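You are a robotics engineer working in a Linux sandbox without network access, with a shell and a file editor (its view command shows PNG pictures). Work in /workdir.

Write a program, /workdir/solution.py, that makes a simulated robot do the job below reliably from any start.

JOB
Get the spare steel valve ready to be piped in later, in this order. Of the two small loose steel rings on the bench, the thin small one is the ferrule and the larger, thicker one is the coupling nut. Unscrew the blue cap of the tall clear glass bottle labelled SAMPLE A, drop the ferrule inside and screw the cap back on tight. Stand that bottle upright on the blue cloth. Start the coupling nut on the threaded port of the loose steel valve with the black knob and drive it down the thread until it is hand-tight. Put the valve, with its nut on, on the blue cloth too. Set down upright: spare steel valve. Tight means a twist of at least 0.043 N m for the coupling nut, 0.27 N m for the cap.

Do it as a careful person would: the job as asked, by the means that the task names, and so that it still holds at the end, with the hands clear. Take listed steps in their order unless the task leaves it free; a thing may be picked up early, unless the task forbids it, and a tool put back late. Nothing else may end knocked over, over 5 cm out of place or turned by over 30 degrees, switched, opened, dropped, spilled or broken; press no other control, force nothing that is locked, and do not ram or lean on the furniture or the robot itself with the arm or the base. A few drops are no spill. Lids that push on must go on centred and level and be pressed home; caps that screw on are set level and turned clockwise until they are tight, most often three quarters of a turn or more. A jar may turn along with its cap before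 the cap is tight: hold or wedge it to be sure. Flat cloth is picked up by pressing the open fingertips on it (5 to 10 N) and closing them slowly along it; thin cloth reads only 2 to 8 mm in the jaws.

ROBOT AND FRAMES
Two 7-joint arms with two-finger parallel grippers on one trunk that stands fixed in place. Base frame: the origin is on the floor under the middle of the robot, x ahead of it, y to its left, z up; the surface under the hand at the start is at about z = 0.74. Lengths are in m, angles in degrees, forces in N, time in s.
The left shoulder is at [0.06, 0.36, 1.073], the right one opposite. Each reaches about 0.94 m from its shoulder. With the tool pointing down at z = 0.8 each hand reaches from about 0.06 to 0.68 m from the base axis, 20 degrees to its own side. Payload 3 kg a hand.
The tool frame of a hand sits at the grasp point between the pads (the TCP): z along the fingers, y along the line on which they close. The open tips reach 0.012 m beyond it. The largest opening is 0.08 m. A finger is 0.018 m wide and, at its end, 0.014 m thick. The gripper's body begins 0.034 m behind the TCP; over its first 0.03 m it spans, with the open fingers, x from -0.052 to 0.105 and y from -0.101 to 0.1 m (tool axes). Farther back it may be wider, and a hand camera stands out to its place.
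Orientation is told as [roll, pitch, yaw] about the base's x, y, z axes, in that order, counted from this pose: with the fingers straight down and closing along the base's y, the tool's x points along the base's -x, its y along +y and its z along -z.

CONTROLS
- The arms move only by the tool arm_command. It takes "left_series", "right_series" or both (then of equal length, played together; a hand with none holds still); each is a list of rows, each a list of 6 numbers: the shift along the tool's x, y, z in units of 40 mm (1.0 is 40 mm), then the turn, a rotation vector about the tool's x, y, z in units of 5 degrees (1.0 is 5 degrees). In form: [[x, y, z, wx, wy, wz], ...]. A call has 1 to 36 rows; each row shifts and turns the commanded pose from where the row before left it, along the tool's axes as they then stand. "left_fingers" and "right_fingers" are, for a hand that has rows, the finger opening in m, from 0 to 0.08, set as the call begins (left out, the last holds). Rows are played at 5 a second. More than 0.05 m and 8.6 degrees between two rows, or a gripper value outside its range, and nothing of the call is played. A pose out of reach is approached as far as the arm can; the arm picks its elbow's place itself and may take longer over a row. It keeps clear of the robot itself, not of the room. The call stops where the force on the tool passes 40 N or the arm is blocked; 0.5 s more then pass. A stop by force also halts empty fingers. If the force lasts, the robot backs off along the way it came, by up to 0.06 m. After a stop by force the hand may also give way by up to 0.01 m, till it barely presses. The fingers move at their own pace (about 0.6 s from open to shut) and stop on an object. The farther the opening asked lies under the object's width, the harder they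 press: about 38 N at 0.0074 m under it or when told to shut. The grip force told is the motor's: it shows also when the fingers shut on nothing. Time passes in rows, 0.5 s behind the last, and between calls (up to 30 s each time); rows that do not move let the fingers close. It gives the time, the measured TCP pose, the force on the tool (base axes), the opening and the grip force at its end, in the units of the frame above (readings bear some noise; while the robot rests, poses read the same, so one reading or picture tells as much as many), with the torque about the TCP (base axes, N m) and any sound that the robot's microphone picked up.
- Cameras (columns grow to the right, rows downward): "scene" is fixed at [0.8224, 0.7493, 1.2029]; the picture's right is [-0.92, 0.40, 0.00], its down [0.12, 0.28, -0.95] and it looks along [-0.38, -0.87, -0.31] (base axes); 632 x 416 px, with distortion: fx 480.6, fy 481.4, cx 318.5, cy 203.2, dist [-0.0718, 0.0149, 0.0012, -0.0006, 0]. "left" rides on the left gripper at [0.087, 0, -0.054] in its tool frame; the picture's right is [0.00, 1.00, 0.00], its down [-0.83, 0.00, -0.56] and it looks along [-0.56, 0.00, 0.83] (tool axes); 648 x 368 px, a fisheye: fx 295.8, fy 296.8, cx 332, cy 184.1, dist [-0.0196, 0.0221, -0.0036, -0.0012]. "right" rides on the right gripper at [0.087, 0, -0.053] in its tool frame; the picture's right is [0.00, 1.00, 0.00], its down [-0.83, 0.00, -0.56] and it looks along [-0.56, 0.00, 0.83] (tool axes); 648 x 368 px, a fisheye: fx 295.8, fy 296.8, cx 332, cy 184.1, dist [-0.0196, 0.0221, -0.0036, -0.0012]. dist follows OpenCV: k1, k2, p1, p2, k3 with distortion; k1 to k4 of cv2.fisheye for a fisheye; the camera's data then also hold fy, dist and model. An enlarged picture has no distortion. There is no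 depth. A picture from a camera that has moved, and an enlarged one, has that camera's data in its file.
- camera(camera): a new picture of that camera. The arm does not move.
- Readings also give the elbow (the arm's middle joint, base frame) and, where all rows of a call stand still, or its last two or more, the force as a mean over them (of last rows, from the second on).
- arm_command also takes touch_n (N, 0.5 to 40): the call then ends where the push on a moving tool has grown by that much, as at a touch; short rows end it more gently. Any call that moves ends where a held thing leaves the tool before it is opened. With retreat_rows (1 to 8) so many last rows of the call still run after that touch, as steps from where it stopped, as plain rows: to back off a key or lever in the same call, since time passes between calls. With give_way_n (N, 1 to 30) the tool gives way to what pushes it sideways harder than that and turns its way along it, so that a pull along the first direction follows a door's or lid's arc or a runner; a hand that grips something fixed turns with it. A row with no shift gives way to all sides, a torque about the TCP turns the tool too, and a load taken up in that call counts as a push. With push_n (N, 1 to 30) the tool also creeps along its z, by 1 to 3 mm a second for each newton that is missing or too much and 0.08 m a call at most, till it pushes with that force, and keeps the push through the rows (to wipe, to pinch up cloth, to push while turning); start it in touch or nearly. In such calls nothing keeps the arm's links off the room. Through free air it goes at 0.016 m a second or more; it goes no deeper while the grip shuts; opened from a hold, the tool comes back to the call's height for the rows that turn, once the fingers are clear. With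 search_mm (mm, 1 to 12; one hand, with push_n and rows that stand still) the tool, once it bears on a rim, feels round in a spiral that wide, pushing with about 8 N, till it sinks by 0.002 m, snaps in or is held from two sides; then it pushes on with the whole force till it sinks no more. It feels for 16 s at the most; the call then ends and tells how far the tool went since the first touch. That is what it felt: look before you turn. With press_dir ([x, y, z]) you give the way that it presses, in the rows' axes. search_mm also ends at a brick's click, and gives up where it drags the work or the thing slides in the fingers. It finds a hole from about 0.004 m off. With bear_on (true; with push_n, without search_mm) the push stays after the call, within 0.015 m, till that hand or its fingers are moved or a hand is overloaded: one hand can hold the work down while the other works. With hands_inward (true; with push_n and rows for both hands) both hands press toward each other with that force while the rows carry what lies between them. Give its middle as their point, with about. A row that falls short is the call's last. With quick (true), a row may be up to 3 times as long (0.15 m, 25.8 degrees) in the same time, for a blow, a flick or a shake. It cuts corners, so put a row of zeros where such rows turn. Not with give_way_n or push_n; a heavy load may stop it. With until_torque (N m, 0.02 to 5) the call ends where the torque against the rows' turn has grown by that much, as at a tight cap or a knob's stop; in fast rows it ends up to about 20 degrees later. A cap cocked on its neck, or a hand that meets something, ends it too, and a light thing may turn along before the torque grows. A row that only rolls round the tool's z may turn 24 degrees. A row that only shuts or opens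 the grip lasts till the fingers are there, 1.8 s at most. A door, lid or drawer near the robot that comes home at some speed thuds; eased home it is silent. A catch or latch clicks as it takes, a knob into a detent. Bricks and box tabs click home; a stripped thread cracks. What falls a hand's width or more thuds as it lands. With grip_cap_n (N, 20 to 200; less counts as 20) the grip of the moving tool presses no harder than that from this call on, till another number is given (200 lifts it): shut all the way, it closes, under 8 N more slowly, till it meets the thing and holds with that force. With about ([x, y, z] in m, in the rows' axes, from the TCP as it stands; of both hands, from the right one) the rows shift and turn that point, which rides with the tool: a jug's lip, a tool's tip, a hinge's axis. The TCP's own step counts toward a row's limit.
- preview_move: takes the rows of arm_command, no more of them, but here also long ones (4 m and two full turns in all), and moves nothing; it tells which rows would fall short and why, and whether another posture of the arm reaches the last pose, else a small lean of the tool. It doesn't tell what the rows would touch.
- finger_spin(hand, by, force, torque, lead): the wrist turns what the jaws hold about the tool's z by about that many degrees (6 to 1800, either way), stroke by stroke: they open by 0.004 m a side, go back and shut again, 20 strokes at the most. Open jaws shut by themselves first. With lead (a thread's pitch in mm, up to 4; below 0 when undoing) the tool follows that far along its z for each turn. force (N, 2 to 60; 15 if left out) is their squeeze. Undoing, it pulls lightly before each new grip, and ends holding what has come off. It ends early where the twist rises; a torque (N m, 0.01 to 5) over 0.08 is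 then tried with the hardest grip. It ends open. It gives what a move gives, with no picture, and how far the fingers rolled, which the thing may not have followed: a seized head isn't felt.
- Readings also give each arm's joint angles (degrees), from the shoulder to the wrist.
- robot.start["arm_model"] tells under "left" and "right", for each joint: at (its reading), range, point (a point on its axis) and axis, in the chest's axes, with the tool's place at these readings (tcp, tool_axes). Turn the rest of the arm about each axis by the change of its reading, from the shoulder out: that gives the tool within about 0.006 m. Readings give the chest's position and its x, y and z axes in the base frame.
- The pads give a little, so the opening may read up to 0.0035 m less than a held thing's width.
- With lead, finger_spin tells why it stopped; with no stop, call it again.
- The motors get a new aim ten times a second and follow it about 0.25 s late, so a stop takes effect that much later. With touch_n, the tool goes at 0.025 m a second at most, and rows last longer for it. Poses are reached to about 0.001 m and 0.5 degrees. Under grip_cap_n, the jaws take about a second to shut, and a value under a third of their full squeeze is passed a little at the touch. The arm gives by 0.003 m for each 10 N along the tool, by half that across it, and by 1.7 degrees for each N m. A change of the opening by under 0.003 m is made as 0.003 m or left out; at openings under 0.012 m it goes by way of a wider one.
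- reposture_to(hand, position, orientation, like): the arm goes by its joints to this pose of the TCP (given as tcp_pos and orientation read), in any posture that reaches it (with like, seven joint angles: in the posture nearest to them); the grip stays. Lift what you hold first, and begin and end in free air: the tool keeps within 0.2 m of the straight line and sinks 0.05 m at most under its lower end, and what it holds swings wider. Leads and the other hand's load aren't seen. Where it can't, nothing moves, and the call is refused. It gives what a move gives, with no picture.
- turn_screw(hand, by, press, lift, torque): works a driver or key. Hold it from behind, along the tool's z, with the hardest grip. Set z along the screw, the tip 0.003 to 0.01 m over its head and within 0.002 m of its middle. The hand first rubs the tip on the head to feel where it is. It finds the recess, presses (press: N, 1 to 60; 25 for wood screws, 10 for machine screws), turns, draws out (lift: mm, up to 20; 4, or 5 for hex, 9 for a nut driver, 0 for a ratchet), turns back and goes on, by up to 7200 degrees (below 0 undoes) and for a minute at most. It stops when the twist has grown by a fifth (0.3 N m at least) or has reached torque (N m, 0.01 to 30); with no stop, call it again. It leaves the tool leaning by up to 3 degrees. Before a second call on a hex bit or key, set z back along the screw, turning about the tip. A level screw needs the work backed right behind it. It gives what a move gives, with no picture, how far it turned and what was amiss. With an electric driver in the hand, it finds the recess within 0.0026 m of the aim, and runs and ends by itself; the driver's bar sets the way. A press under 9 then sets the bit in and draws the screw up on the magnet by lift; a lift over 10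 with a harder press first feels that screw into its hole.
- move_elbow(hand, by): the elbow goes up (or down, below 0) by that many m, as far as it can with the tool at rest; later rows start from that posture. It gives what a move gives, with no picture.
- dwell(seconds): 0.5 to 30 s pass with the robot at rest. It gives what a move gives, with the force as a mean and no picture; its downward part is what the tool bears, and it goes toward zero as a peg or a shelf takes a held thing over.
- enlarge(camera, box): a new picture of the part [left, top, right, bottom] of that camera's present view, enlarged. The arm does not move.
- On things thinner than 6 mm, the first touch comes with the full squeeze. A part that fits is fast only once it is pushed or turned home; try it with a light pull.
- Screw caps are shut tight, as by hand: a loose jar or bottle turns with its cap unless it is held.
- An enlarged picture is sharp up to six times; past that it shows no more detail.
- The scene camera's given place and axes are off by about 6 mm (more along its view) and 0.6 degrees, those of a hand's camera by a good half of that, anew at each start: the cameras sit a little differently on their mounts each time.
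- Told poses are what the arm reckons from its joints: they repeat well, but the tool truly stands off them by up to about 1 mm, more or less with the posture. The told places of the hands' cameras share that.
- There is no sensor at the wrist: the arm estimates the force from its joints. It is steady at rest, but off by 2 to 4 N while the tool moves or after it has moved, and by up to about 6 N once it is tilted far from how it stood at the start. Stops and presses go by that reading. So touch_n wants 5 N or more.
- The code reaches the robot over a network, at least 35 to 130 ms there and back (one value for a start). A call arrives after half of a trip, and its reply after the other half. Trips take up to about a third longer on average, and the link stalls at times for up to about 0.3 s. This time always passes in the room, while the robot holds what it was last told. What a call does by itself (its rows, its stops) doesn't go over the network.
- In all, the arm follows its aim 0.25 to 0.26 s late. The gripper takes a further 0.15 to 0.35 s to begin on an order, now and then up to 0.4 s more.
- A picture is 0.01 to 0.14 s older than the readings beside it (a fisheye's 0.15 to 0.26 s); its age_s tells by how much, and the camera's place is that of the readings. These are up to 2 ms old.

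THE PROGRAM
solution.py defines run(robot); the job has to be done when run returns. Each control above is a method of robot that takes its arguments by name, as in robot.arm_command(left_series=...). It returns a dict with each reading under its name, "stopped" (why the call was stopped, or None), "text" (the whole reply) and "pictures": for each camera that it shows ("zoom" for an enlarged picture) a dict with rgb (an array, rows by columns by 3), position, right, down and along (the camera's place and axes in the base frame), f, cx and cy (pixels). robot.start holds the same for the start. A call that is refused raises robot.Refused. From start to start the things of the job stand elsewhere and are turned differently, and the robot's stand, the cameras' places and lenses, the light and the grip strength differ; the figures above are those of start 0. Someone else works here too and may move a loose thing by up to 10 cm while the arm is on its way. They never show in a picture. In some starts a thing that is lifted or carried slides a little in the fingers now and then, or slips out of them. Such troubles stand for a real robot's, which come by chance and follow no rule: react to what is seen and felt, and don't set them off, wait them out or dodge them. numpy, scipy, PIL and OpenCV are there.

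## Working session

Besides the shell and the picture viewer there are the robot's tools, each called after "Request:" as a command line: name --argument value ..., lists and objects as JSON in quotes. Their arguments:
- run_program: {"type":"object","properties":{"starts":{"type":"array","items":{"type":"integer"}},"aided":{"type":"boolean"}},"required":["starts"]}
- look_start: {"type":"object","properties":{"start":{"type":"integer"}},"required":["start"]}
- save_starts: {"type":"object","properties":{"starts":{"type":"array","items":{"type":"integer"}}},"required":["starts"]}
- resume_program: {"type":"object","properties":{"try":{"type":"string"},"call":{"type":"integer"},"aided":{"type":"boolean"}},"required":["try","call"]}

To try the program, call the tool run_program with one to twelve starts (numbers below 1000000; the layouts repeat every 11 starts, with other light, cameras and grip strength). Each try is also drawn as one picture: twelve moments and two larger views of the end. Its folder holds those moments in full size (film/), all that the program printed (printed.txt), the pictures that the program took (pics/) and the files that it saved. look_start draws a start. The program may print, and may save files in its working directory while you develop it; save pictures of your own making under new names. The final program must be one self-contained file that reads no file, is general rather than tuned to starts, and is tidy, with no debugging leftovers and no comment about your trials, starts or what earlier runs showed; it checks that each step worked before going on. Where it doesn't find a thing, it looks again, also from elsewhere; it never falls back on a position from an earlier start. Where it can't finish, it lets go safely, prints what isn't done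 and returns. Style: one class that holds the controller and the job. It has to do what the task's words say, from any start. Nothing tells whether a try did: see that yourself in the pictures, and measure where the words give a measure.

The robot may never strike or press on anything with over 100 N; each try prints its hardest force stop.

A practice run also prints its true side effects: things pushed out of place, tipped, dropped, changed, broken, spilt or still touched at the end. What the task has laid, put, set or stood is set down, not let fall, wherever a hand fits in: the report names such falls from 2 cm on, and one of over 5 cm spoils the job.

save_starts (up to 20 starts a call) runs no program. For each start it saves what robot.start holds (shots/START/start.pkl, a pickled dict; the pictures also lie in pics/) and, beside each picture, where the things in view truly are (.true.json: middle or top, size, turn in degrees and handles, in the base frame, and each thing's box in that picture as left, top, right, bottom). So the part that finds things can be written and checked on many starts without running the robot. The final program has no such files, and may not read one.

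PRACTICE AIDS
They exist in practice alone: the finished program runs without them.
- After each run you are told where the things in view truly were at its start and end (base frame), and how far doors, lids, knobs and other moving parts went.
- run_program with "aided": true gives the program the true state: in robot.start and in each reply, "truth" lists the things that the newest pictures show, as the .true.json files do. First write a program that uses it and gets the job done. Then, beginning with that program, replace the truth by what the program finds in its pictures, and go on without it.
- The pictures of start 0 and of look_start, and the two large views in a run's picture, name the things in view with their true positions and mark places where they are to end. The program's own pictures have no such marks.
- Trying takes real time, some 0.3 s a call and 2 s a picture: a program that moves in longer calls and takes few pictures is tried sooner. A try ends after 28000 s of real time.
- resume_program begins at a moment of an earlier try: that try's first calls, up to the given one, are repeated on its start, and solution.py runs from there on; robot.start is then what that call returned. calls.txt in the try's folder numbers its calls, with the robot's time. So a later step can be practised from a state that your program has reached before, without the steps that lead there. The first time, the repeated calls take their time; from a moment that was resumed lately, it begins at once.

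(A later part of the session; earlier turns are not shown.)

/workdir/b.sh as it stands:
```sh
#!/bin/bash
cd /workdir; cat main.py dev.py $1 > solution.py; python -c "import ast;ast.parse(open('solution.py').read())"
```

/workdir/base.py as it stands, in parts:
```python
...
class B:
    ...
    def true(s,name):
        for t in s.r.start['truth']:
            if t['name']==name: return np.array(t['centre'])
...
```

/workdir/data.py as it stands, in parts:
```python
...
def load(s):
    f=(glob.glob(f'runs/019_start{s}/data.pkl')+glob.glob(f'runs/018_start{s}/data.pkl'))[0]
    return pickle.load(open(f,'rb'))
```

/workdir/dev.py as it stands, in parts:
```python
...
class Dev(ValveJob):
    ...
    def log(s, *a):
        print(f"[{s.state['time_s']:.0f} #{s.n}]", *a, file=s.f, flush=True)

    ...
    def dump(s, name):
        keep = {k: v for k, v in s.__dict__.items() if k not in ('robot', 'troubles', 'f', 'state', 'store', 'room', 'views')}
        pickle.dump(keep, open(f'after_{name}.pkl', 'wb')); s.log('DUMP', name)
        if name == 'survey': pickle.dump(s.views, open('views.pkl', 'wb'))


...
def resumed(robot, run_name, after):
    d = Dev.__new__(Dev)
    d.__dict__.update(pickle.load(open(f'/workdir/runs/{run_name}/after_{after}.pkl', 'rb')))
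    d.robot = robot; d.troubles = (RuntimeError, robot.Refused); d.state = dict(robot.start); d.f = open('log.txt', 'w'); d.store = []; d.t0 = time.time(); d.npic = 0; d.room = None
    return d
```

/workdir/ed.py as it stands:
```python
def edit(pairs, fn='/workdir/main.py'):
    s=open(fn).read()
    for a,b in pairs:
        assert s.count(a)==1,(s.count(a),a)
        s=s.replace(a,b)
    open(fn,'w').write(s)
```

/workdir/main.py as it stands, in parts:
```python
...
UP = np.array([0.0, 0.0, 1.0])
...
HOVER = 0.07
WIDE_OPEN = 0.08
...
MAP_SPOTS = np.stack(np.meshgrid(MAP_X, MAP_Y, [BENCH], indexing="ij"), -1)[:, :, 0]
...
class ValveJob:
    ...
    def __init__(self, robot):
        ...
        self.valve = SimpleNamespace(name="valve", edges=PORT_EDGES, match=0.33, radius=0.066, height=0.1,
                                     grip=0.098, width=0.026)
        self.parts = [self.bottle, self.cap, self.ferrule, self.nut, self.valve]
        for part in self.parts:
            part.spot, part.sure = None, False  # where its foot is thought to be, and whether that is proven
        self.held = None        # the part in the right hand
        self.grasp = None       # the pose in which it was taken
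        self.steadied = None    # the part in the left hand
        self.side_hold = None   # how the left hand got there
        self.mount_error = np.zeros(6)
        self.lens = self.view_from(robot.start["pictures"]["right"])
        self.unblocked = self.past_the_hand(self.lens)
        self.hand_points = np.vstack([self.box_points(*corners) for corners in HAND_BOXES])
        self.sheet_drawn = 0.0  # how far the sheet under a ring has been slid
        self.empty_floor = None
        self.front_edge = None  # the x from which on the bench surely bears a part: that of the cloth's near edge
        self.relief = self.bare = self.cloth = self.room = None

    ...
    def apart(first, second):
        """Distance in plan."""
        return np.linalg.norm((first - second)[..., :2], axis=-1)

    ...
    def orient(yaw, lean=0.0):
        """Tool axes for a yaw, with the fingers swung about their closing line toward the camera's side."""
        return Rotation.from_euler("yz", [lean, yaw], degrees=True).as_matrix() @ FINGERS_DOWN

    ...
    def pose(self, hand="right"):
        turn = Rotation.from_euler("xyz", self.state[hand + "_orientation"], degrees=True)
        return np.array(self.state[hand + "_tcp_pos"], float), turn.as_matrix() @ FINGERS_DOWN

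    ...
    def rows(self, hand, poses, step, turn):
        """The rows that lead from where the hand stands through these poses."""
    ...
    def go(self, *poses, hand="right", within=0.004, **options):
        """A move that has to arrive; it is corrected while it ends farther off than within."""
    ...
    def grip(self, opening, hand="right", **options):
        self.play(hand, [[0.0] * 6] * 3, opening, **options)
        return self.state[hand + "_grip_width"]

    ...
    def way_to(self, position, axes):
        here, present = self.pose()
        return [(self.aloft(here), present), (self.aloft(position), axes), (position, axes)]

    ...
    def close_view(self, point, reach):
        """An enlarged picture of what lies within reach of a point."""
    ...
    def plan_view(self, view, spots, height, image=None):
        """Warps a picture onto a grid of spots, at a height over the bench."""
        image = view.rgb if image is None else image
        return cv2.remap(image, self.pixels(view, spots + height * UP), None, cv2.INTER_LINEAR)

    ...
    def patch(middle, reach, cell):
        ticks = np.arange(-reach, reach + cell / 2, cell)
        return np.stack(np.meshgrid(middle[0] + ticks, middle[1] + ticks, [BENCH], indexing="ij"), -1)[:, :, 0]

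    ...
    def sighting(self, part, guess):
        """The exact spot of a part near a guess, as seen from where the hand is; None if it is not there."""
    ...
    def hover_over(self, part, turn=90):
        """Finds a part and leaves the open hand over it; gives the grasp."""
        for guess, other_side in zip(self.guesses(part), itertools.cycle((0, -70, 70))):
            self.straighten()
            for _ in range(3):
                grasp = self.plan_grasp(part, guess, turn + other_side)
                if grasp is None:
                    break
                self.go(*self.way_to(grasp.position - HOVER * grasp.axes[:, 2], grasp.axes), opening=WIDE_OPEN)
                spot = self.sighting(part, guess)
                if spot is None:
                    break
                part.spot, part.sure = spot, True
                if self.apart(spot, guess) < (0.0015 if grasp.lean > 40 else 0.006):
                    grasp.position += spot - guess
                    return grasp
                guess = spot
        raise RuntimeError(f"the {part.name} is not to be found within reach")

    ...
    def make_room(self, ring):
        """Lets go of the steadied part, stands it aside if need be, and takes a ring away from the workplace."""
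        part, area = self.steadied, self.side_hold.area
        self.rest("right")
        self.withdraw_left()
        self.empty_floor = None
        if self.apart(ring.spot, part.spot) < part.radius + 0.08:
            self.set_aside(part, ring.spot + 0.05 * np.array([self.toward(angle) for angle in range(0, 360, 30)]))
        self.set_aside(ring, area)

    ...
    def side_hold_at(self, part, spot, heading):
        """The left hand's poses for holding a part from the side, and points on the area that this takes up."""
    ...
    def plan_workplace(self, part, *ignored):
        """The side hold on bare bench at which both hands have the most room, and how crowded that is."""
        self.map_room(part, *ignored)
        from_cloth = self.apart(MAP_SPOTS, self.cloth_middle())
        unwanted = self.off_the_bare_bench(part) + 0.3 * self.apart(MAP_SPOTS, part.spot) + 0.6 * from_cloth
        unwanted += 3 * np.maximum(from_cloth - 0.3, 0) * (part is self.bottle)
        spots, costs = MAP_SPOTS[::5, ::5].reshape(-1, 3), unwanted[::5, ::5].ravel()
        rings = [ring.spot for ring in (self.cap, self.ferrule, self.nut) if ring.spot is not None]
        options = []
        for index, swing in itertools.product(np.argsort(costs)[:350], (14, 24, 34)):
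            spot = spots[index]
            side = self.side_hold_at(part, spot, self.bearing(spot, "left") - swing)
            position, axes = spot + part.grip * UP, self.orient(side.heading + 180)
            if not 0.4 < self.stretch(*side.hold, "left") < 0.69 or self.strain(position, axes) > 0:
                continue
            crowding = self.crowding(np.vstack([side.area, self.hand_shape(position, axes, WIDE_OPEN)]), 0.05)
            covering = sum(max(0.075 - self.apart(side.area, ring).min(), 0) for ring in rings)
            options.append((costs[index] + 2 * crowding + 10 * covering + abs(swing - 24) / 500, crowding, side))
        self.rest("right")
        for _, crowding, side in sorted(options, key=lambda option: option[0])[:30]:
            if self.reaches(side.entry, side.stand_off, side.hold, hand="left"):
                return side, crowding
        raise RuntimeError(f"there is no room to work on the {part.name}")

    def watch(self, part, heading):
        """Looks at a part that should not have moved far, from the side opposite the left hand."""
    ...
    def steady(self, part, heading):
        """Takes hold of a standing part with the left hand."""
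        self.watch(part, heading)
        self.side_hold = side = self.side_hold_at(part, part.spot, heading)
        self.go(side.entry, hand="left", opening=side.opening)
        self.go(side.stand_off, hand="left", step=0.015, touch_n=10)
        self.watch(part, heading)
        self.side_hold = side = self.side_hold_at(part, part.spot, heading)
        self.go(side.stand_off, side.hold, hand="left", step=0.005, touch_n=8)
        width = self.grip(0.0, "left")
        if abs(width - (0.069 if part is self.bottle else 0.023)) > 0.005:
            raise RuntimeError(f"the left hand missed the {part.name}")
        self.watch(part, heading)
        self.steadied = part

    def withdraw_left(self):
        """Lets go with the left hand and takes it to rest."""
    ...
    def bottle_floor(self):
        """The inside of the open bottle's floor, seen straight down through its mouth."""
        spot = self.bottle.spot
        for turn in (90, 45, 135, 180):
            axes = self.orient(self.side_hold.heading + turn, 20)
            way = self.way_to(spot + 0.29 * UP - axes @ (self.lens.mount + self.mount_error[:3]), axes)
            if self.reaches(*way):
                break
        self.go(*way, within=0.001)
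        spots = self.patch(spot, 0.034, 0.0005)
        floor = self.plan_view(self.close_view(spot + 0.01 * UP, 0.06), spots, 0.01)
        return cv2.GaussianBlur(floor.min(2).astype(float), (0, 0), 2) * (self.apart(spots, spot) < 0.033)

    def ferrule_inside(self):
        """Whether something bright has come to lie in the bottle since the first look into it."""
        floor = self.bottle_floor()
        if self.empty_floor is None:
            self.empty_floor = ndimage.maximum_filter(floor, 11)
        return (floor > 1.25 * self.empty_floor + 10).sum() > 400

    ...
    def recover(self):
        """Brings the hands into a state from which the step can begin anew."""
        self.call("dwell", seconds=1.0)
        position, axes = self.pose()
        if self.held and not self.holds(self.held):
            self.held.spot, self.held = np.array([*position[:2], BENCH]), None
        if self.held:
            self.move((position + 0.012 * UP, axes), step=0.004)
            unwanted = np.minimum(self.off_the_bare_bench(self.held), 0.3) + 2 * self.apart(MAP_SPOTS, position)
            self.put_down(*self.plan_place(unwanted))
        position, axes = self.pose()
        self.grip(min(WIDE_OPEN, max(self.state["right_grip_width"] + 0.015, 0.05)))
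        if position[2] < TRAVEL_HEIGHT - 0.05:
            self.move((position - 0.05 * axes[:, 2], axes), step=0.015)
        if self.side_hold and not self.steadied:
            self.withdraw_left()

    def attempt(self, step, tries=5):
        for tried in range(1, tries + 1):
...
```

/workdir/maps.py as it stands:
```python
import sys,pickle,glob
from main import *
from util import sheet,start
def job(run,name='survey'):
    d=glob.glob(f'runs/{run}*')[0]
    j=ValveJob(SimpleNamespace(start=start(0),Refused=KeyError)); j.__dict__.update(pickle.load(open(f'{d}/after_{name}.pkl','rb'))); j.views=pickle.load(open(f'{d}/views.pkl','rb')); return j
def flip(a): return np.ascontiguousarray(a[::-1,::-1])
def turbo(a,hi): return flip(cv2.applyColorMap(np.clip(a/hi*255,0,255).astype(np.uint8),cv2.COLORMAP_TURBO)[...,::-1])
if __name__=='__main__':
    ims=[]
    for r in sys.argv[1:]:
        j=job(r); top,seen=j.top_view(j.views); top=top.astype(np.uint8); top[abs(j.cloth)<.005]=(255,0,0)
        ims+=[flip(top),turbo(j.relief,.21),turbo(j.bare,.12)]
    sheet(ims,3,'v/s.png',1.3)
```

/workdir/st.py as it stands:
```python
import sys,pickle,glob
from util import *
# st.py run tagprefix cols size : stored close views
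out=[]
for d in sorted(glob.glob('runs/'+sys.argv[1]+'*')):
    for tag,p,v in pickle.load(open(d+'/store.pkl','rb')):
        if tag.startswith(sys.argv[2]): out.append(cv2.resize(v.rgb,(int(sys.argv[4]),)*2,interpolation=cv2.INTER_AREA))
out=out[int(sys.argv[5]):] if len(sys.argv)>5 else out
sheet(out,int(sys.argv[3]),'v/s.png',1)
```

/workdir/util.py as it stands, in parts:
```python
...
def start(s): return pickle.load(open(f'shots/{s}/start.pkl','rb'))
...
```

View /workdir/v/s.png

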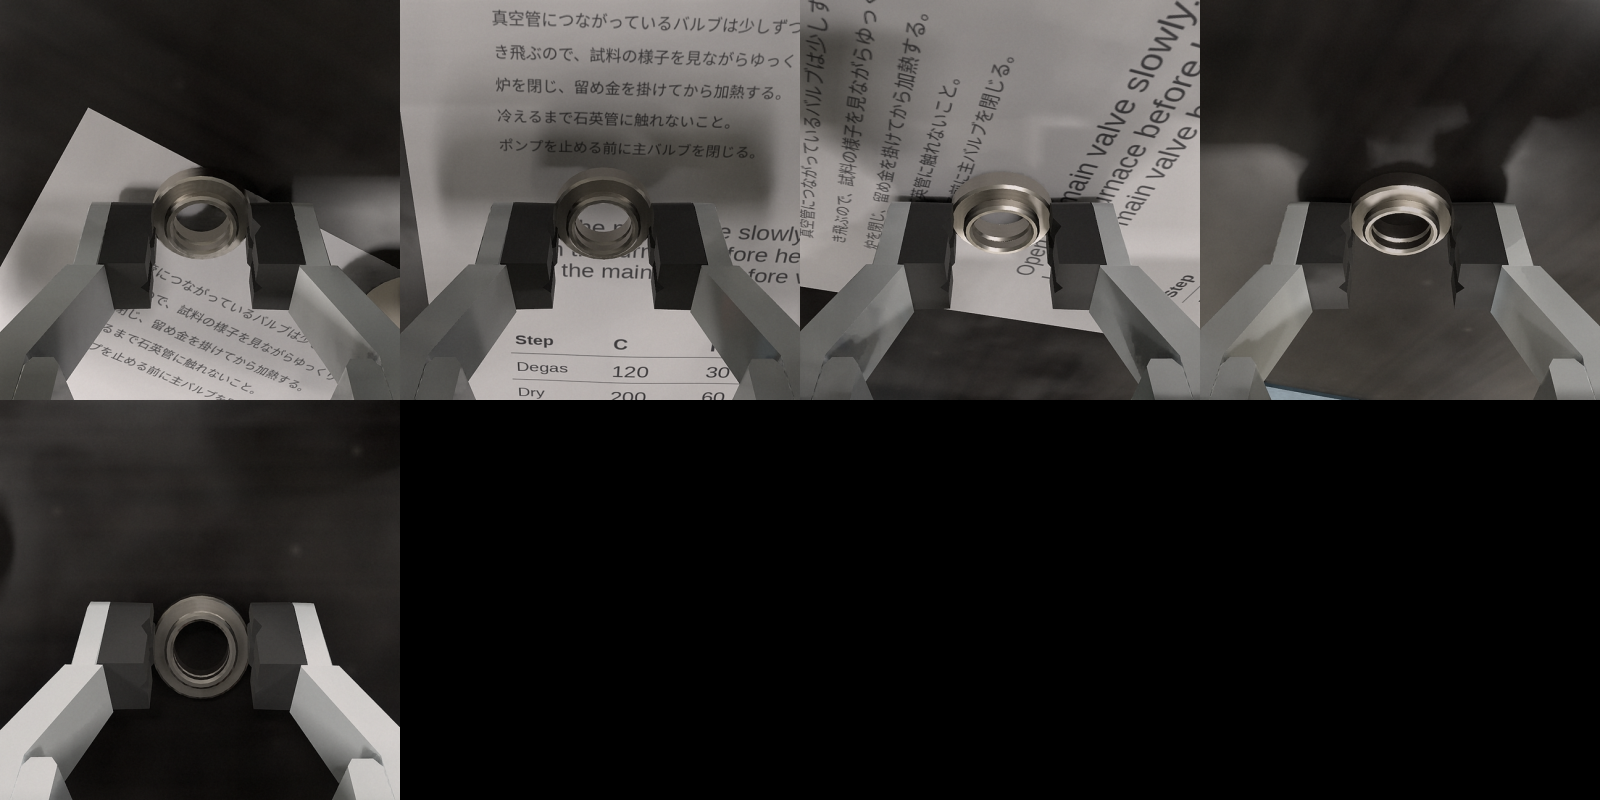

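```bash
cd /workdir && cat > x1.py <<'EOF'


def run(robot):
    if robot.start['time_s'] < 600:
        d = resumed(robot, '031_start1', 'park_cap')
        def look(w):
            d.T = {}; d.tag = 'x'; d.close_view(d.pose()[0], .04); t = d.T.get('steel ferrule'); d.log(w, t and (t['centre'], t.get('tilt')), d.pose()[0], d.state['right_grip_width'], d.state['right_gripper_force'])
        look('before')
        d.grip(0.0)
        look('after')
    else:
        d = resumed(robot, '031_start6', 'fetch_nut')
        side = d.side_hold_at(d.valve, np.array([.42, -.44, .74]), -90)
        d.log(d.pose()[0], d.pose('left')[0])
        d.log(robot.preview_move(left_series=d.rows('left', [side.entry, side.stand_off, side.hold], .1, 25))['text'])
        d.watch(d.valve, -90) if False else d.go(*d.way_to(np.array([.42, -.44, .908]), d.orient(90)))
        d.log(robot.preview_move(left_series=d.rows('left', [side.entry, side.stand_off, side.hold], .1, 25))['text'])
    pickle.dump(d.store, open('store.pkl', 'wb'))
EOF
./b.sh x1.py; sed -n 300,304p runs/031_start1*/calls.txt | cut -c1-150; sed -n 528,531p runs/031_start6*/calls.txt | cut -c1-150; ls runs | tail -3
```

```text
300 514.5 s arm_command
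301 515.5 s arm_command
302 517.3 s arm_command
303 519.0 s dwell
304 520.8 s arm_command
528 846.8 s enlarge
529 849.6 s arm_command
530 849.7 s preview_move
531 849.9 s preview_move
031_start4
031_start6
031_start8
```

Request:
resume_program --try "031_start1" --call 301 --aided true

```text
start 1: the program ran to its end; ended at 520 s after 5 calls; force stops 1, the hardest at 71 N; side effects: reagent bottle is still touched; picture: runs/032_start1/film.png
truly, at the start (base frame, m): lab bottle middle [0.49, -0.218, 0.808], turned -128.0 degrees; steel ferrule middle [0.853, -0.144, 0.744], turned 164.0 degrees; wiping cloth middle [0.367, 0.098, 0.741], its own corners [[0.244, 0.224, 0.741], [0.24, -0.015, 0.741], [0.481, -0.022, 0.741], [0.486, 0.217, 0.741]], 100% lying open; spare angle valve middle [0.39, -0.497, 0.79], turned -39.0 degrees; slit foam collar middle [0.715, -0.436, 0.907]; front organiser lid middle [0.647, 0.227, 0.896], turned to -0.0 degrees (shut 0.0, open 100.0); cap middle [0.49, -0.218, 0.869], turned -128.0 degrees; spare valve knob middle [0.346, -0.465, 0.764], turned to -0.0 degrees (shut 0.0, open 180.0); foam pad middle [0.712, -0.434, 0.882]; ultrasonic cleaner lid middle [0.712, -0.446, 0.867], turned to -0.0 degrees (shut 0.0, open 100.0); soapy water tray middle [0.528, -0.45, 0.761], turned -90.0 degrees; second organiser lid middle [0.704, 0.227, 0.896], turned to -0.0 degrees (shut 0.0, open 100.0); third organiser lid middle [0.761, 0.227, 0.896], turned to -0.0 degrees (shut 0.0, open 100.0); measuring jug middle [0.59, -0.7, 0.812], turned -70.0 degrees; ultrasonic cleaner start key middle [0.704, -0.343, 0.815], slid to -0.0 (shut 0.0, open 0.002); lab thermometer middle [0.26, -0.6, 0.745], turned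 -90.0 degrees
truly, at the end (base frame, m): lab bottle middle [0.338, -0.143, 0.808], turned -127.0 degrees; steel ferrule middle [0.541, -0.315, 0.744], turned -157.0 degrees; wiping cloth middle [0.367, 0.098, 0.741], its own corners [[0.244, 0.224, 0.741], [0.24, -0.015, 0.741], [0.481, -0.022, 0.741], [0.486, 0.217, 0.741]], 100% lying open; spare angle valve middle [0.39, -0.497, 0.79], turned -39.0 degrees; cap middle [0.432, -0.232, 0.753], turned -97.0 degrees; ultrasonic cleaner start key middle [0.704, -0.343, 0.815], slid to -0.0 (shut 0.0, open 0.002); soapy water tray middle [0.528, -0.45, 0.761], turned -90.0 degrees; method sheet middle [0.735, -0.196, 0.74], its own corners [[0.608, -0.103, 0.74], [0.605, -0.285, 0.74], [0.862, -0.289, 0.74], [0.865, -0.107, 0.74]], 100% lying open; spare lead plug middle [0.734, -0.308, 0.748], turned -90.0 degrees; marker pen middle [0.605, -0.025, 0.749], turned -82.0 degrees; ultrasonic cleaner middle [0.721, -0.444, 0.802], turned -91.0 degrees; foam pad middle [0.712, -0.434, 0.882]; ultrasonic cleaner lid middle [0.712, -0.446, 0.867], turned to -0.0 degrees (shut 0.0, open 100.0); spare valve knob middle [0.346, -0.465, 0.764], turned to -0.0 degrees (shut 0.0, open 180.0); slit foam collar middle [0.715, -0.436, 0.907]; coupling nut middle [0.851, -0.215, 0.748], turned -90.0 degrees
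truly, parts that move: front organiser lid turns from 0 (shut) to 100 (open) degrees: -0 at the start, -0 to -0 on the way, -0 at the end; spare valve knob turns from 0 (shut) to 180 (open) degrees: -0 at the start, -0 to -0 on the way, -0 at the end; ultrasonic cleaner lid turns from 0 (shut) to 100 (open) degrees: -0 at the start, -0 to -0 on the way, -0 at the end; second organiser lid turns from 0 (shut) to 100 (open) degrees: -0 at the start, -0 to -0 on the way, -0 at the end; third organiser lid turns from 0 (shut) to 100 (open) degrees: -0 at the start, -0 to -0 on the way, -0 at the end; ultrasonic cleaner start key slides from 0 (shut) to 2 (open) mm: -0 at the start, -0 to -0 on the way, -0 at the end; lower rod holder bolt turns from 0 (shut) to 360 (open) degrees: 0 at the start, 0 to 0 on the way, 0 at the end; lower rod holder slides from 0 (shut) to 170 (open) mm: 0 at the start, 0 to 0 on the way, 0 at the end
```

Request:
resume_program --try "031_start6" --call 529 --aided true

```text
start 6: the program ran to its end; ended at 852 s after 3 calls; force stops 0; side effects: none; picture: runs/033_start6/film.png
truly, at the start (base frame, m): lab bottle middle [0.587, -0.384, 0.808], turned 0.0 degrees; steel ferrule middle [0.731, -0.294, 0.744], turned 78.0 degrees; wiping cloth middle [0.417, -0.052, 0.741], its own corners [[0.294, 0.074, 0.741], [0.29, -0.165, 0.741], [0.531, -0.172, 0.741], [0.536, 0.067, 0.741]], 100% lying open; spare angle valve middle [0.439, -0.269, 0.79], turned 6.0 degrees; front organiser lid middle [0.697, 0.077, 0.896], turned to -0.0 degrees (shut 0.0, open 100.0); second organiser lid middle [0.754, 0.077, 0.896], turned to -0.0 degrees (shut 0.0, open 100.0); lid middle [0.59, 0.16, 0.829], turned -90.0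 degrees; third organiser lid middle [0.811, 0.077, 0.896], turned to -0.0 degrees (shut 0.0, open 100.0); cap middle [0.587, -0.384, 0.869], turned 0.0 degrees; lid middle [0.59, 0.24, 0.829], turned -90.0 degrees; silica sand jar middle [0.59, 0.16, 0.786], turned -90.0 degrees; rear organiser lid middle [0.868, 0.077, 0.896], turned to -0.0 degrees (shut 0.0, open 100.0); spare valve knob middle [0.385, -0.278, 0.764], turned to -0.0 degrees (shut 0.0, open 180.0); marker pen middle [0.655, -0.175, 0.749], turned -82.0 degrees; black parts organiser middle [0.823, 0.077, 0.82], turned -90.0 degrees
truly, at the end (base frame, m): lab bottle middle [0.468, -0.004, 0.809], turned -10.0 degrees; steel ferrule middle [0.469, -0.005, 0.75], turned -142.0 degrees; wiping cloth middle [0.417, -0.052, 0.741], its own corners [[0.294, 0.074, 0.741], [0.29, -0.165, 0.741], [0.531, -0.172, 0.741], [0.536, 0.067, 0.741]], 100% lying open; spare angle valve middle [0.418, -0.441, 0.79], turned 154.0 degrees; spare valve knob middle [0.469, -0.463, 0.764], turned to 0.0 degrees (shut 0.0, open 180.0); soapy water tray middle [0.578, -0.6, 0.761], turned -90.0 degrees; ultrasonic cleaner start key middle [0.754, -0.493, 0.815], slid to -0.0 (shut 0.0, open 0.002); foam pad middle [0.762, -0.584, 0.882]; lab thermometer middle [0.31, -0.75, 0.745], turned -90.0 degrees; slit foam collar middle [0.765, -0.586, 0.907]; ultrasonic cleaner lid middle [0.762, -0.596, 0.867], turned to -0.0 degrees (shut 0.0, open 100.0); marker pen middle [0.655, -0.175, 0.749], turned -82.0 degrees; ultrasonic cleaner middle [0.771, -0.594, 0.802], turned -91.0 degrees; spare lead plug middle [0.784, -0.458, 0.748], turned -90.0 degrees; method sheet middle [0.784, -0.345, 0.74], its own corners [[0.657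, -0.252, 0.74], [0.654, -0.434, 0.74], [0.911, -0.438, 0.74], [0.914, -0.256, 0.74]], 100% lying open; coupling nut middle [0.804, -0.351, 0.748], turned -90.0 degrees
truly, parts that move: front organiser lid turns from 0 (shut) to 100 (open) degrees: -0 at the start, -0 to -0 on the way, -0 at the end; second organiser lid turns from 0 (shut) to 100 (open) degrees: -0 at the start, -0 to -0 on the way, -0 at the end; third organiser lid turns from 0 (shut) to 100 (open) degrees: -0 at the start, -0 to -0 on the way, -0 at the end; rear organiser lid turns from 0 (shut) to 100 (open) degrees: -0 at the start, -0 to -0 on the way, -0 at the end; spare valve knob turns from 0 (shut) to 180 (open) degrees: -0 at the start, -0 to -0 on the way, 0 at the end; ultrasonic cleaner start key slides from 0 (shut) to 2 (open) mm: -0 at the start, -0 to -0 on the way, -0 at the end; ultrasonic cleaner lid turns from 0 (shut) to 100 (open) degrees: -0 at the start, -0 to -0 on the way, -0 at the end; lower rod holder bolt turns from 0 (shut) to 360 (open) degrees: 0 at the start, 0 to 0 on the way, 0 at the end
```

```bash
cd /workdir && cut -c1-260 runs/032*/log.txt; cut -c1-400 runs/033*/log.txt; python st.py 032_start1 x 2 500
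```

```text
[517 #131] before ([0.541, -0.315, 0.744], 0) [ 0.5359 -0.2472  0.7537] 0.0515 0.1
[519 #132]    R 3 {'fingers': 0.0} [0.5358, -0.2472, 0.7537] [0.1, 0.1, -62.3] F [1.0, -2.1, 1.6] Tz 0.16 w 0.0 q [9, 29, 3, 137, -5, 15, 79] e0.01  stops so far: 1, the hardest at 71 N
[520 #134] after ([0.541, -0.315, 0.744], 0) [ 0.5359 -0.2472  0.7537] 0.0 25.9
[850 #468] [ 0.4491 -0.3598  1.1007] [0.3521 0.4502 1.1505]
[850 #468] every row is in reach
[852 #469]    R 8  [0.4199, -0.4391, 0.9066] [-0.2, -0.3, 89.9] F [0.0, 0.3, -0.1] Tz 0.04 w 0.0801 q [-16, -13, 4, 162, 2, 31, -104] e0.01  
[852 #469] left hand would fall short: row 9 (row 9: the arm would meet the other arm; short by 0.014 m and 2.0 degrees; another posture of the arm reaches the last pose)
```

View /workdir/v/s.png

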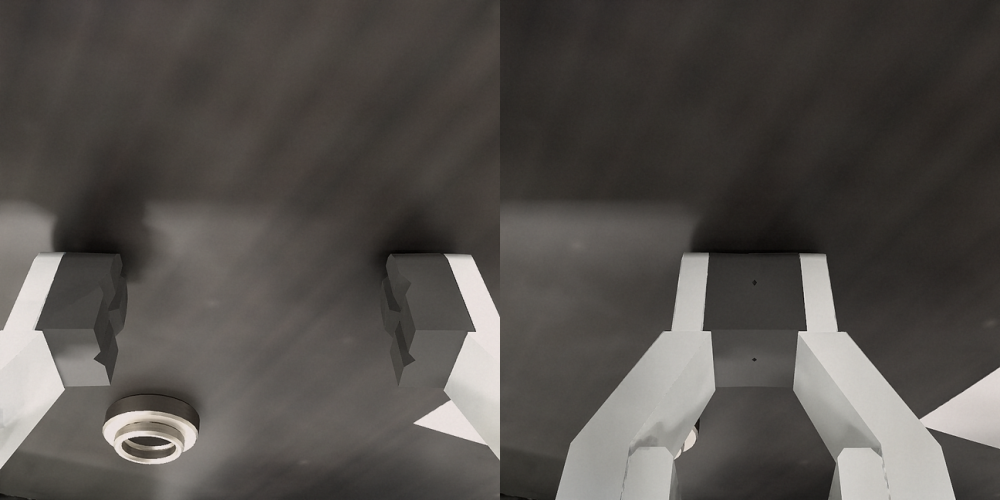

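```bash
cd /workdir && python - <<'EOF'
import json,glob
seen={}
for f in glob.glob('shots/0/**/*.true.json',recursive=True)+glob.glob('shots/11/**/*.true.json',recursive=True):
    d=json.load(open(f))
    L=d if isinstance(d,list) else d.get('things',d)
    for t in L:
        seen[t['name']]=t
for n,t in seen.items():
    c=t.get('centre') or t.get('top')
    if c and c[1]>-0.05 : print(n,c,t.get('size'),t.get('turn'))
EOF
ls runs/031_start1/ runs/031_start1/pics | head -80 | tr '\n' ' '
```

```text
wiping cloth [0.417, 0.148, 0.741] None None
front organiser lid [0.697, 0.277, 0.896] None None
second organiser lid [0.754, 0.277, 0.896] None None
lid [0.59, 0.36, 0.829] [0.051, 0.051, 0.015] None
third organiser lid [0.811, 0.277, 0.896] None None
marker pen [0.655, 0.025, 0.749] [0.135, 0.02, 0.018] None
silica sand jar [0.59, 0.36, 0.786] [0.06, 0.06, 0.093] None
flange clamp jaw [0.819, 0.192, 0.836] None None
rear organiser lid [0.868, 0.277, 0.896] None None
runs/031_start1/: after_close_bottle.pkl after_drop_ferrule.pkl after_fetch_ferrule.pkl after_fetch_nut.pkl after_finish.pkl after_fit_nut.pkl after_hold_bottle.pkl after_hold_valve.pkl after_open_bottle.pkl after_park_cap.pkl after_stand_bottle.pkl after_stand_valve.pkl after_survey.pkl calls.txt film film.png log.txt pics printed.txt solution.py store.pkl views.pkl  runs/031_start1/pics: 000_left.json 000_left.png 000_right.json 000_right.png 000_scene.json 000_scene.png 006_right.json 006_right.png 010_right.json 010_right.png 015_right.json 015_right.png 020_right.json 020_right.png 024_right.json 024_right.png 029_right.json 029_right.png 033_right.json 033_right.png 038_right.json 038_right.png 043_right.json 043_right.png 048_right.json 048_right.png 053_zoom.json 053_zoom.png 061_zoom.json 061_zoom.png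 066_zoom.json 066_zoom.png 076_zoom.json 076_zoom.png 081_zoom.json 081_zoom.png 088_zoom.json 088_zoom.png 094_zoom.json 094_zoom.png 099_zoom.json 099_zoom.png 106_zoom.json 106_zoom.png 113_zoom.json 113_zoom.png 119_zoom.json 119_zoom.png 123_zoom.json 123_zoom.png 153_zoom.json 153_zoom.png 160_zoom.json 160_zoom.png 165_zoom.json 
```

View /workdir/start0/pics/000_scene.png

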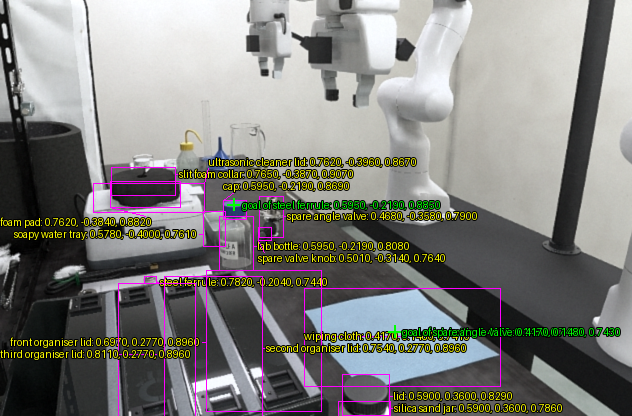

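```bash
cd /workdir && cat fl.py; cat > e1.py <<'EOF'
from ed import edit
edit([
("""                self.go(*self.way_to(grasp.position - HOVER * grasp.axes[:, 2], grasp.axes), opening=WIDE_OPEN)
                spot = self.sighting(part, guess)
""","""                *travel, hover = self.way_to(grasp.position - HOVER * grasp.axes[:, 2], grasp.axes)
                self.go(*travel, opening=WIDE_OPEN)
                self.go(hover, step=0.01, touch_n=12)
                spot = self.sighting(part, guess)
"""),
("""        self.go(side.entry, hand="left", opening=side.opening)
""","""        self.go(side.entry, hand="left", opening=side.opening, within=0.04)
"""),
("""        self.side_hold = None   # how the left hand got there
""","""        self.side_hold = None   # how the left hand got there
        self.shunned = []       # workplaces at which the left hand got no hold
"""),
("""        unwanted += 3 * np.maximum(from_cloth - 0.3, 0) * (part is self.bottle)
""","""        unwanted += 3 * np.maximum(from_cloth - 0.3, 0) * (part is self.bottle)
        unwanted += 3 * sum(np.maximum(0.06 - self.apart(MAP_SPOTS, spot), 0) for spot in self.shunned)
"""),
("""        if self.side_hold and not self.steadied:
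            self.withdraw_left()
""","""        if self.side_hold and not self.steadied:
            self.shunned.append(self.side_hold.spot)
            self.withdraw_left()
"""),
("""        self.withdraw_left()
        self.empty_floor = None
""","""        self.withdraw_left()
"""),
('''        """The inside of the open bottle's floor, seen straight down through its mouth."""''',
 '''        """The brightness of the open bottle's floor, seen straight down through its mouth; blue glints count less."""'''),
("""        floor = self.plan_view(self.close_view(spot + 0.01 * UP, 0.06), spots, 0.01)
        return cv2.GaussianBlur(floor.min(2).astype(float), (0, 0), 2) * (self.apart(spots, spot) < 0.033)
""","""        floor = self.plan_view(self.close_view(spot + 0.01 * UP, 0.06), spots, 0.01).astype(float)
        brightness = np.clip(2 * floor[..., 0] - floor[..., 2], 0, floor.min(2))
        return cv2.GaussianBlur(brightness, (0, 0), 2) * (self.apart(spots, spot) < 0.033)
"""),
('''        """Whether something bright has come to lie in the bottle since the first look into it."""
        floor = self.bottle_floor()
        if self.empty_floor is None:
''','''        """Whether the ferrule was last over the bottle's mouth, and something bright has come to lie inside."""
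        floor, last = self.bottle_floor(), self.ferrule.spot
        if self.empty_floor is None or last is None or self.apart(last, self.bottle.spot) > self.bottle.radius:
'''),
])
EOF
python e1.py; awk 'length>120' main.py
```

```text
import glob,pickle,re,sys
import numpy as np, cv2
from scipy import ndimage
from maps import job
for d in sorted(glob.glob('runs/028_start*')+glob.glob('runs/030_start*')+glob.glob('runs/026_start*')):
    j=job(d[5:],'survey'); F=[]
    for tag,p,v in pickle.load(open(d+'/store.pkl','rb')):
        if tag=='floor':
            spot=np.array([p[0],p[1],.74]); spots=j.patch(spot,.034,.0005)
            f=cv2.GaussianBlur(j.plan_view(v,spots,.01).min(2).astype(float),(0,0),2); F.append((f,j.apart(spots,spot)))
    b=ndimage.maximum_filter(F[0][0],11)
    print(d[5:],[tuple(int(((f>1.25*b+10)&(r<R)).sum()) for R in (.027,.033)) for f,r in F[1:]],end=' ; ')
```

```bash
cd /workdir && cat > e1.py <<'EOF'
from ed import edit
edit([
('''        floor, last = self.bottle_floor(), self.ferrule.spot
        if self.empty_floor is None or last is None or self.apart(last, self.bottle.spot) > self.bottle.radius:
''','''        floor = self.bottle_floor()
        if self.empty_floor is None or self.apart(self.ferrule.spot, self.bottle.spot) > self.bottle.radius:
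'''),
])
EOF
python e1.py; cat > fl.py <<'EOF'
import glob,pickle,re,sys
import numpy as np, cv2
from scipy import ndimage
from maps import job
for d in sorted(glob.glob('runs/028_start*')+glob.glob('runs/03[01]_start*')+glob.glob('runs/026_start*')):
    j=job(d[5:],'survey'); F=[]
    for tag,p,v in pickle.load(open(d+'/store.pkl','rb')):
        if tag=='floor':
            spot=np.array([p[0],p[1],.74]); spots=j.patch(spot,.034,.0005); fl=j.plan_view(v,spots,.01).astype(float); m=j.apart(spots,spot)<.033
            F.append([cv2.GaussianBlur(x,(0,0),2)*m for x in (fl.min(2),np.clip(2*fl[...,0]-fl[...,2],0,fl.min(2)))])
    if not F: continue
    print(d[5:],[tuple(int((f[k]>1.25*ndimage.maximum_filter(g[k],11)+10).sum()) for k in (0,1)) for g,f in zip(F,F[1:])],end=' ; ')
EOF
python fl.py
```

```text
026_start22 [(1674, 1672)] ; 026_start23 [(1264, 1264)] ; 026_start24 [(1565, 1565)] ; 026_start25 [(1293, 1309)] ; 026_start26 [(1223, 1223)] ; 026_start27 [(1438, 1438)] ; 026_start28 [(1448, 1446)] ; 026_start29 [(1313, 1309)] ; 026_start30 [(1065, 1065)] ; 026_start31 [(0, 0), (1417, 1417)] ; 026_start32 [(1329, 1329)] ; 028_start30 [(1025, 1025)] ; 028_start31 [(1386, 1386)] ; 028_start33 [(1270, 1270)] ; 028_start34 [(1232, 1228)] ; 028_start35 [(1225, 1225)] ; 028_start36 [(1141, 1141)] ; 028_start37 [(1420, 1420)] ; 028_start38 [(1324, 1322)] ; 028_start39 [(1212, 1212)] ; 028_start40 [(1174, 1172)] ; 030_start0 [(937, 933)] ; 030_start1 [(0, 0), (0, 0)] ; 030_start10 [(1397, 1397)] ; 030_start2 [(1414, 1410)] ; 030_start3 [(0, 0), (1430, 1448)] ; 030_start4 [(1336, 1336)] ; 030_start5 [(1383, 1383)] ; 030_start6 [(28, 27), (0, 0), (0, 0), (0, 0)] ; 030_start7 [(1159, 1159)] ; 030_start8 [(0, 0), (0, 0), (0, 0)] ; 030_start9 [(1425, 1442)] ; 031_start1 [(0, 0),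 (67, 67), (0, 0), (642, 138)] ; 031_start2 [(1333, 1328)] ; 031_start4 [(1328, 1328)] ; 031_start6 [(0, 0), (80, 0), (1367, 1362)] ; 031_start8 [(1280, 1280)] ; 
```

```bash
cd /workdir && ./b.sh && cp main.py old/main_cw5a.py
```

```text
(no output)
```

Request:
run_program --starts '[41,42,43,44,45,46,47,48,49,50,51]' --aided true

```text
start 41: the program ran to its end; ended at 1040 s after 559 calls; force stops 0; side effects: none; picture: runs/034_start41/film.png
truly, at the start (base frame, m): lab bottle middle [0.555, -0.252, 0.808], turned -169.0 degrees; steel ferrule middle [0.787, -0.148, 0.744], turned 24.0 degrees; wiping cloth middle [0.417, 0.148, 0.741], its own corners [[0.294, 0.274, 0.741], [0.29, 0.035, 0.741], [0.531, 0.028, 0.741], [0.536, 0.267, 0.741]], 100% lying open; spare angle valve middle [0.434, -0.324, 0.79], turned -104.0 degrees; cap middle [0.555, -0.252, 0.869], turned -169.0 degrees; slit foam collar middle [0.765, -0.386, 0.907]; foam pad middle [0.762, -0.384, 0.882]; front organiser lid middle [0.697, 0.277, 0.896], turned to -0.0 degrees (shut 0.0, open 100.0); ultrasonic cleaner lid middle [0.762, -0.396, 0.867], turned to -0.0 degrees (shut 0.0, open 100.0); marker pen middle [0.655, 0.025, 0.749], turned -82.0 degrees; second organiser lid middle [0.754, 0.277, 0.896], turned to -0.0 degrees (shut 0.0, open 100.0); third organiser lid middle [0.811, 0.277, 0.896], turned to -0.0 degrees (shut 0.0, open 100.0); ultrasonic cleaner start key middle [0.754, -0.293, 0.815], slid to -0.0 (shut 0.0, open 0.002); soapy water tray middle [0.578, -0.4, 0.761], turned -90.0 degrees; lower rod holder bolt middle [0.988, -0.401, 1.075], turned to 0.0 degrees (shut 0.0, open 360.0); ultrasonic cleaner middle [0.771, -0.394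, 0.802], turned -91.0 degrees
truly, at the end (base frame, m): lab bottle middle [0.467, 0.2, 0.809], turned -158.0 degrees; steel ferrule middle [0.469, 0.199, 0.75], turned 43.0 degrees; wiping cloth middle [0.417, 0.148, 0.741], its own corners [[0.294, 0.274, 0.741], [0.29, 0.035, 0.741], [0.531, 0.028, 0.741], [0.536, 0.267, 0.741]], 100% lying open; spare angle valve middle [0.372, 0.101, 0.791], turned 175.0 degrees; slit foam collar middle [0.765, -0.386, 0.907]; soapy water tray middle [0.578, -0.4, 0.761], turned -90.0 degrees; foam pad middle [0.762, -0.384, 0.882]; ultrasonic cleaner lid middle [0.762, -0.396, 0.867], turned to -0.0 degrees (shut 0.0, open 100.0); cap middle [0.467, 0.2, 0.87], turned -170.0 degrees; lid middle [0.59, 0.44, 0.829], turned -90.0 degrees; lid middle [0.59, 0.36, 0.829], turned -90.0 degrees; ultrasonic cleaner start key middle [0.754, -0.293, 0.815], slid to -0.0 (shut 0.0, open 0.002); lab thermometer middle [0.31, -0.55, 0.745], turned -90.0 degrees; silica gel jar middle [0.59, 0.44, 0.786], turned -90.0 degrees; measuring jug middle [0.64, -0.65, 0.812], turned -70.0 degrees; ultrasonic cleaner middle [0.771, -0.394, 0.802], turned -91.0 degrees
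truly, parts that move: front organiser lid turns from 0 (shut) to 100 (open) degrees: -0 at the start, -0 to -0 on the way, -0 at the end; ultrasonic cleaner lid turns from 0 (shut) to 100 (open) degrees: -0 at the start, -0 to -0 on the way, -0 at the end; second organiser lid turns from 0 (shut) to 100 (open) degrees: -0 at the start, -0 to -0 on the way, -0 at the end; third organiser lid turns from 0 (shut) to 100 (open) degrees: -0 at the start, -0 to -0 on the way, -0 at the end; ultrasonic cleaner start key slides from 0 (shut) to 2 (open) mm: -0 at the start, -0 to -0 on the way, -0 at the end; lower rod holder bolt turns from 0 (shut) to 360 (open) degrees: 0 at the start, 0 to 0 on the way, 0 at the end; lower rod holder slides from 0 (shut) to 170 (open) mm: 0 at the start, 0 to 0 on the way, 0 at the end; spare valve knob turns from 0 (shut) to 180 (open) degrees: -0 at the start, -0 to -0 on the way, -0 at the end
trouble 65 hold_bottle the right hand was held up (stopped in row 11 (right hand): the held thing left the tool; the commanded pose i
trouble 352 fit_nut the right hand was held up (stopped in row 20 (right hand): the held thing left the tool; the commanded pose i
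trouble 374 fit_nut the right hand was held up (stopped in row 20 (right hand): the held thing left the tool; the commanded pose i
trouble 396 fit_nut the right hand was held up (stopped in row 11 (right hand): the held thing left the tool; the commanded pose i
trouble 417 fit_nut the right hand was held up (stopped in row 5 (right hand): the held thing left the tool; the commanded pose is
Done.

start 42: the program ran to its end; ended at 1035 s after 555 calls; force stops 0; side effects: none; picture: runs/034_start42/film.png
truly, at the start (base frame, m): lab bottle middle [0.54, -0.239, 0.808], turned 30.0 degrees; steel ferrule middle [0.707, -0.332, 0.744], turned -38.0 degrees; wiping cloth middle [0.417, 0.048, 0.741], its own corners [[0.294, 0.174, 0.741], [0.29, -0.065, 0.741], [0.531, -0.072, 0.741], [0.536, 0.167, 0.741]], 100% lying open; spare angle valve middle [0.348, -0.418, 0.79], turned -37.0 degrees; cap middle [0.54, -0.239, 0.869], turned 30.0 degrees; spare valve knob middle [0.303, -0.387, 0.764], turned to -0.0 degrees (shut 0.0, open 180.0); slit foam collar middle [0.765, -0.487, 0.907]; front organiser lid middle [0.697, 0.177, 0.896], turned to -0.0 degrees (shut 0.0, open 100.0); foam pad middle [0.762, -0.484, 0.882]; soapy water tray middle [0.578, -0.5, 0.761], turned -90.0 degrees; ultrasonic cleaner lid middle [0.762, -0.496, 0.867], turned to -0.0 degrees (shut 0.0, open 100.0); second organiser lid middle [0.754, 0.177, 0.896], turned to -0.0 degrees (shut 0.0, open 100.0); ultrasonic cleaner start key middle [0.754, -0.393, 0.815], slid to -0.0 (shut 0.0, open 0.002)
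truly, at the end (base frame, m): lab bottle middle [0.47, 0.092, 0.809], turned 19.0 degrees; steel ferrule middle [0.47, 0.09, 0.75], turned 144.0 degrees; wiping cloth middle [0.417, 0.048, 0.741], its own corners [[0.294, 0.174, 0.741], [0.29, -0.065, 0.741], [0.531, -0.072, 0.741], [0.536, 0.167, 0.741]], 100% lying open; spare angle valve middle [0.371, -0.007, 0.791], turned 159.0 degrees; slit foam collar middle [0.765, -0.487, 0.907]; soapy water tray middle [0.578, -0.5, 0.761], turned -90.0 degrees; foam pad middle [0.762, -0.484, 0.882]; ultrasonic cleaner lid middle [0.762, -0.496, 0.867], turned to -0.0 degrees (shut 0.0, open 100.0); lid middle [0.59, 0.34, 0.829], turned -90.0 degrees; ultrasonic cleaner start key middle [0.754, -0.393, 0.815], slid to -0.0 (shut 0.0, open 0.002); lid middle [0.59, 0.26, 0.829], turned -90.0 degrees
truly, parts that move: spare valve knob turns from 0 (shut) to 180 (open) degrees: -0 at the start, -0 to -0 on the way, 0 at the end; front organiser lid turns from 0 (shut) to 100 (open) degrees: -0 at the start, -0 to -0 on the way, -0 at the end; ultrasonic cleaner lid turns from 0 (shut) to 100 (open) degrees: -0 at the start, -0 to -0 on the way, -0 at the end; second organiser lid turns from 0 (shut) to 100 (open) degrees: -0 at the start, -0 to -0 on the way, -0 at the end; ultrasonic cleaner start key slides from 0 (shut) to 2 (open) mm: -0 at the start, -0 to -0 on the way, -0 at the end; third organiser lid turns from 0 (shut) to 100 (open) degrees: -0 at the start, -0 to -0 on the way, -0 at the end; lower rod holder bolt turns from 0 (shut) to 360 (open) degrees: 0 at the start, 0 to 0 on the way, 0 at the end; lower rod holder slides from 0 (shut) to 170 (open) mm: 0 at the start, 0 to 0 on the way, 0 at the end
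trouble 235 fetch_nut the right hand was held up (stopped in row 6 (right hand): the held thing left the tool; the commanded pose is
trouble 265 fetch_nut the right hand was held up (stopped in row 4 (right hand): the held thing left the tool; the commanded pose is
Done.

start 43: the program ran to its end; ended at 1013 s after 508 calls; force stops 0; side effects: none; picture: runs/034_start43/film.png
truly, at the start (base frame, m): lab bottle middle [0.592, -0.28, 0.808], turned 124.0 degrees; steel ferrule middle [0.81, -0.155, 0.744], turned -2.0 degrees; wiping cloth middle [0.467, 0.098, 0.741], its own corners [[0.344, 0.224, 0.741], [0.34, -0.015, 0.741], [0.581, -0.022, 0.741], [0.586, 0.217, 0.741]], 100% lying open; spare angle valve middle [0.378, -0.392, 0.79], turned -173.0 degrees; cap middle [0.592, -0.28, 0.869], turned 124.0 degrees; spare valve knob middle [0.432, -0.382, 0.764], turned to -0.0 degrees (shut 0.0, open 180.0); soapy water tray middle [0.628, -0.45, 0.761], turned -90.0 degrees; slit foam collar middle [0.815, -0.436, 0.907]; foam pad middle [0.812, -0.434, 0.882]; front organiser lid middle [0.747, 0.227, 0.896], turned to -0.0 degrees (shut 0.0, open 100.0); ultrasonic cleaner lid middle [0.812, -0.446, 0.867], turned to -0.0 degrees (shut 0.0, open 100.0); lab thermometer middle [0.36, -0.6, 0.745], turned -90.0 degrees
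truly, at the end (base frame, m): lab bottle middle [0.517, 0.152, 0.809], turned 109.0 degrees; steel ferrule middle [0.518, 0.153, 0.75], turned -13.0 degrees; wiping cloth middle [0.467, 0.098, 0.741], its own corners [[0.344, 0.224, 0.741], [0.34, -0.015, 0.741], [0.581, -0.022, 0.741], [0.586, 0.217, 0.741]], 100% lying open; spare angle valve middle [0.419, 0.053, 0.791], turned 160.0 degrees; soapy water tray middle [0.628, -0.45, 0.761], turned -90.0 degrees; slit foam collar middle [0.815, -0.436, 0.907]; foam pad middle [0.812, -0.434, 0.882]; lid middle [0.64, 0.39, 0.829], turned -90.0 degrees; ultrasonic cleaner lid middle [0.812, -0.446, 0.867], turned to -0.0 degrees (shut 0.0, open 100.0); cap middle [0.517, 0.151, 0.869], turned 92.0 degrees; lab thermometer middle [0.36, -0.6, 0.745], turned -90.0 degrees
truly, parts that move: spare valve knob turns from 0 (shut) to 180 (open) degrees: -0 at the start, -0 to -0 on the way, 0 at the end; front organiser lid turns from 0 (shut) to 100 (open) degrees: -0 at the start, -0 to -0 on the way, -0 at the end; ultrasonic cleaner lid turns from 0 (shut) to 100 (open) degrees: -0 at the start, -0 to -0 on the way, -0 at the end; ultrasonic cleaner start key slides from 0 (shut) to 2 (open) mm: -0 at the start, -0 to -0 on the way, -0 at the end; second organiser lid turns from 0 (shut) to 100 (open) degrees: -0 at the start, -0 to -0 on the way, -0 at the end; third organiser lid turns from 0 (shut) to 100 (open) degrees: -0 at the start, -0 to -0 on the way, -0 at the end; flange clamp jaw turns from 0 (shut) to 110 (open) degrees: -0 at the start, -0 to -0 on the way, -0 at the end; flange clamp swing bolt turns from 0 (shut) to 100 (open) degrees: 0 at the start, 0 to 0 on the way, 0 at the end
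Done.

start 44: the program ran to its end; ended at 901 s after 463 calls; force stops 0; side effects: none; picture: runs/034_start44/film.png
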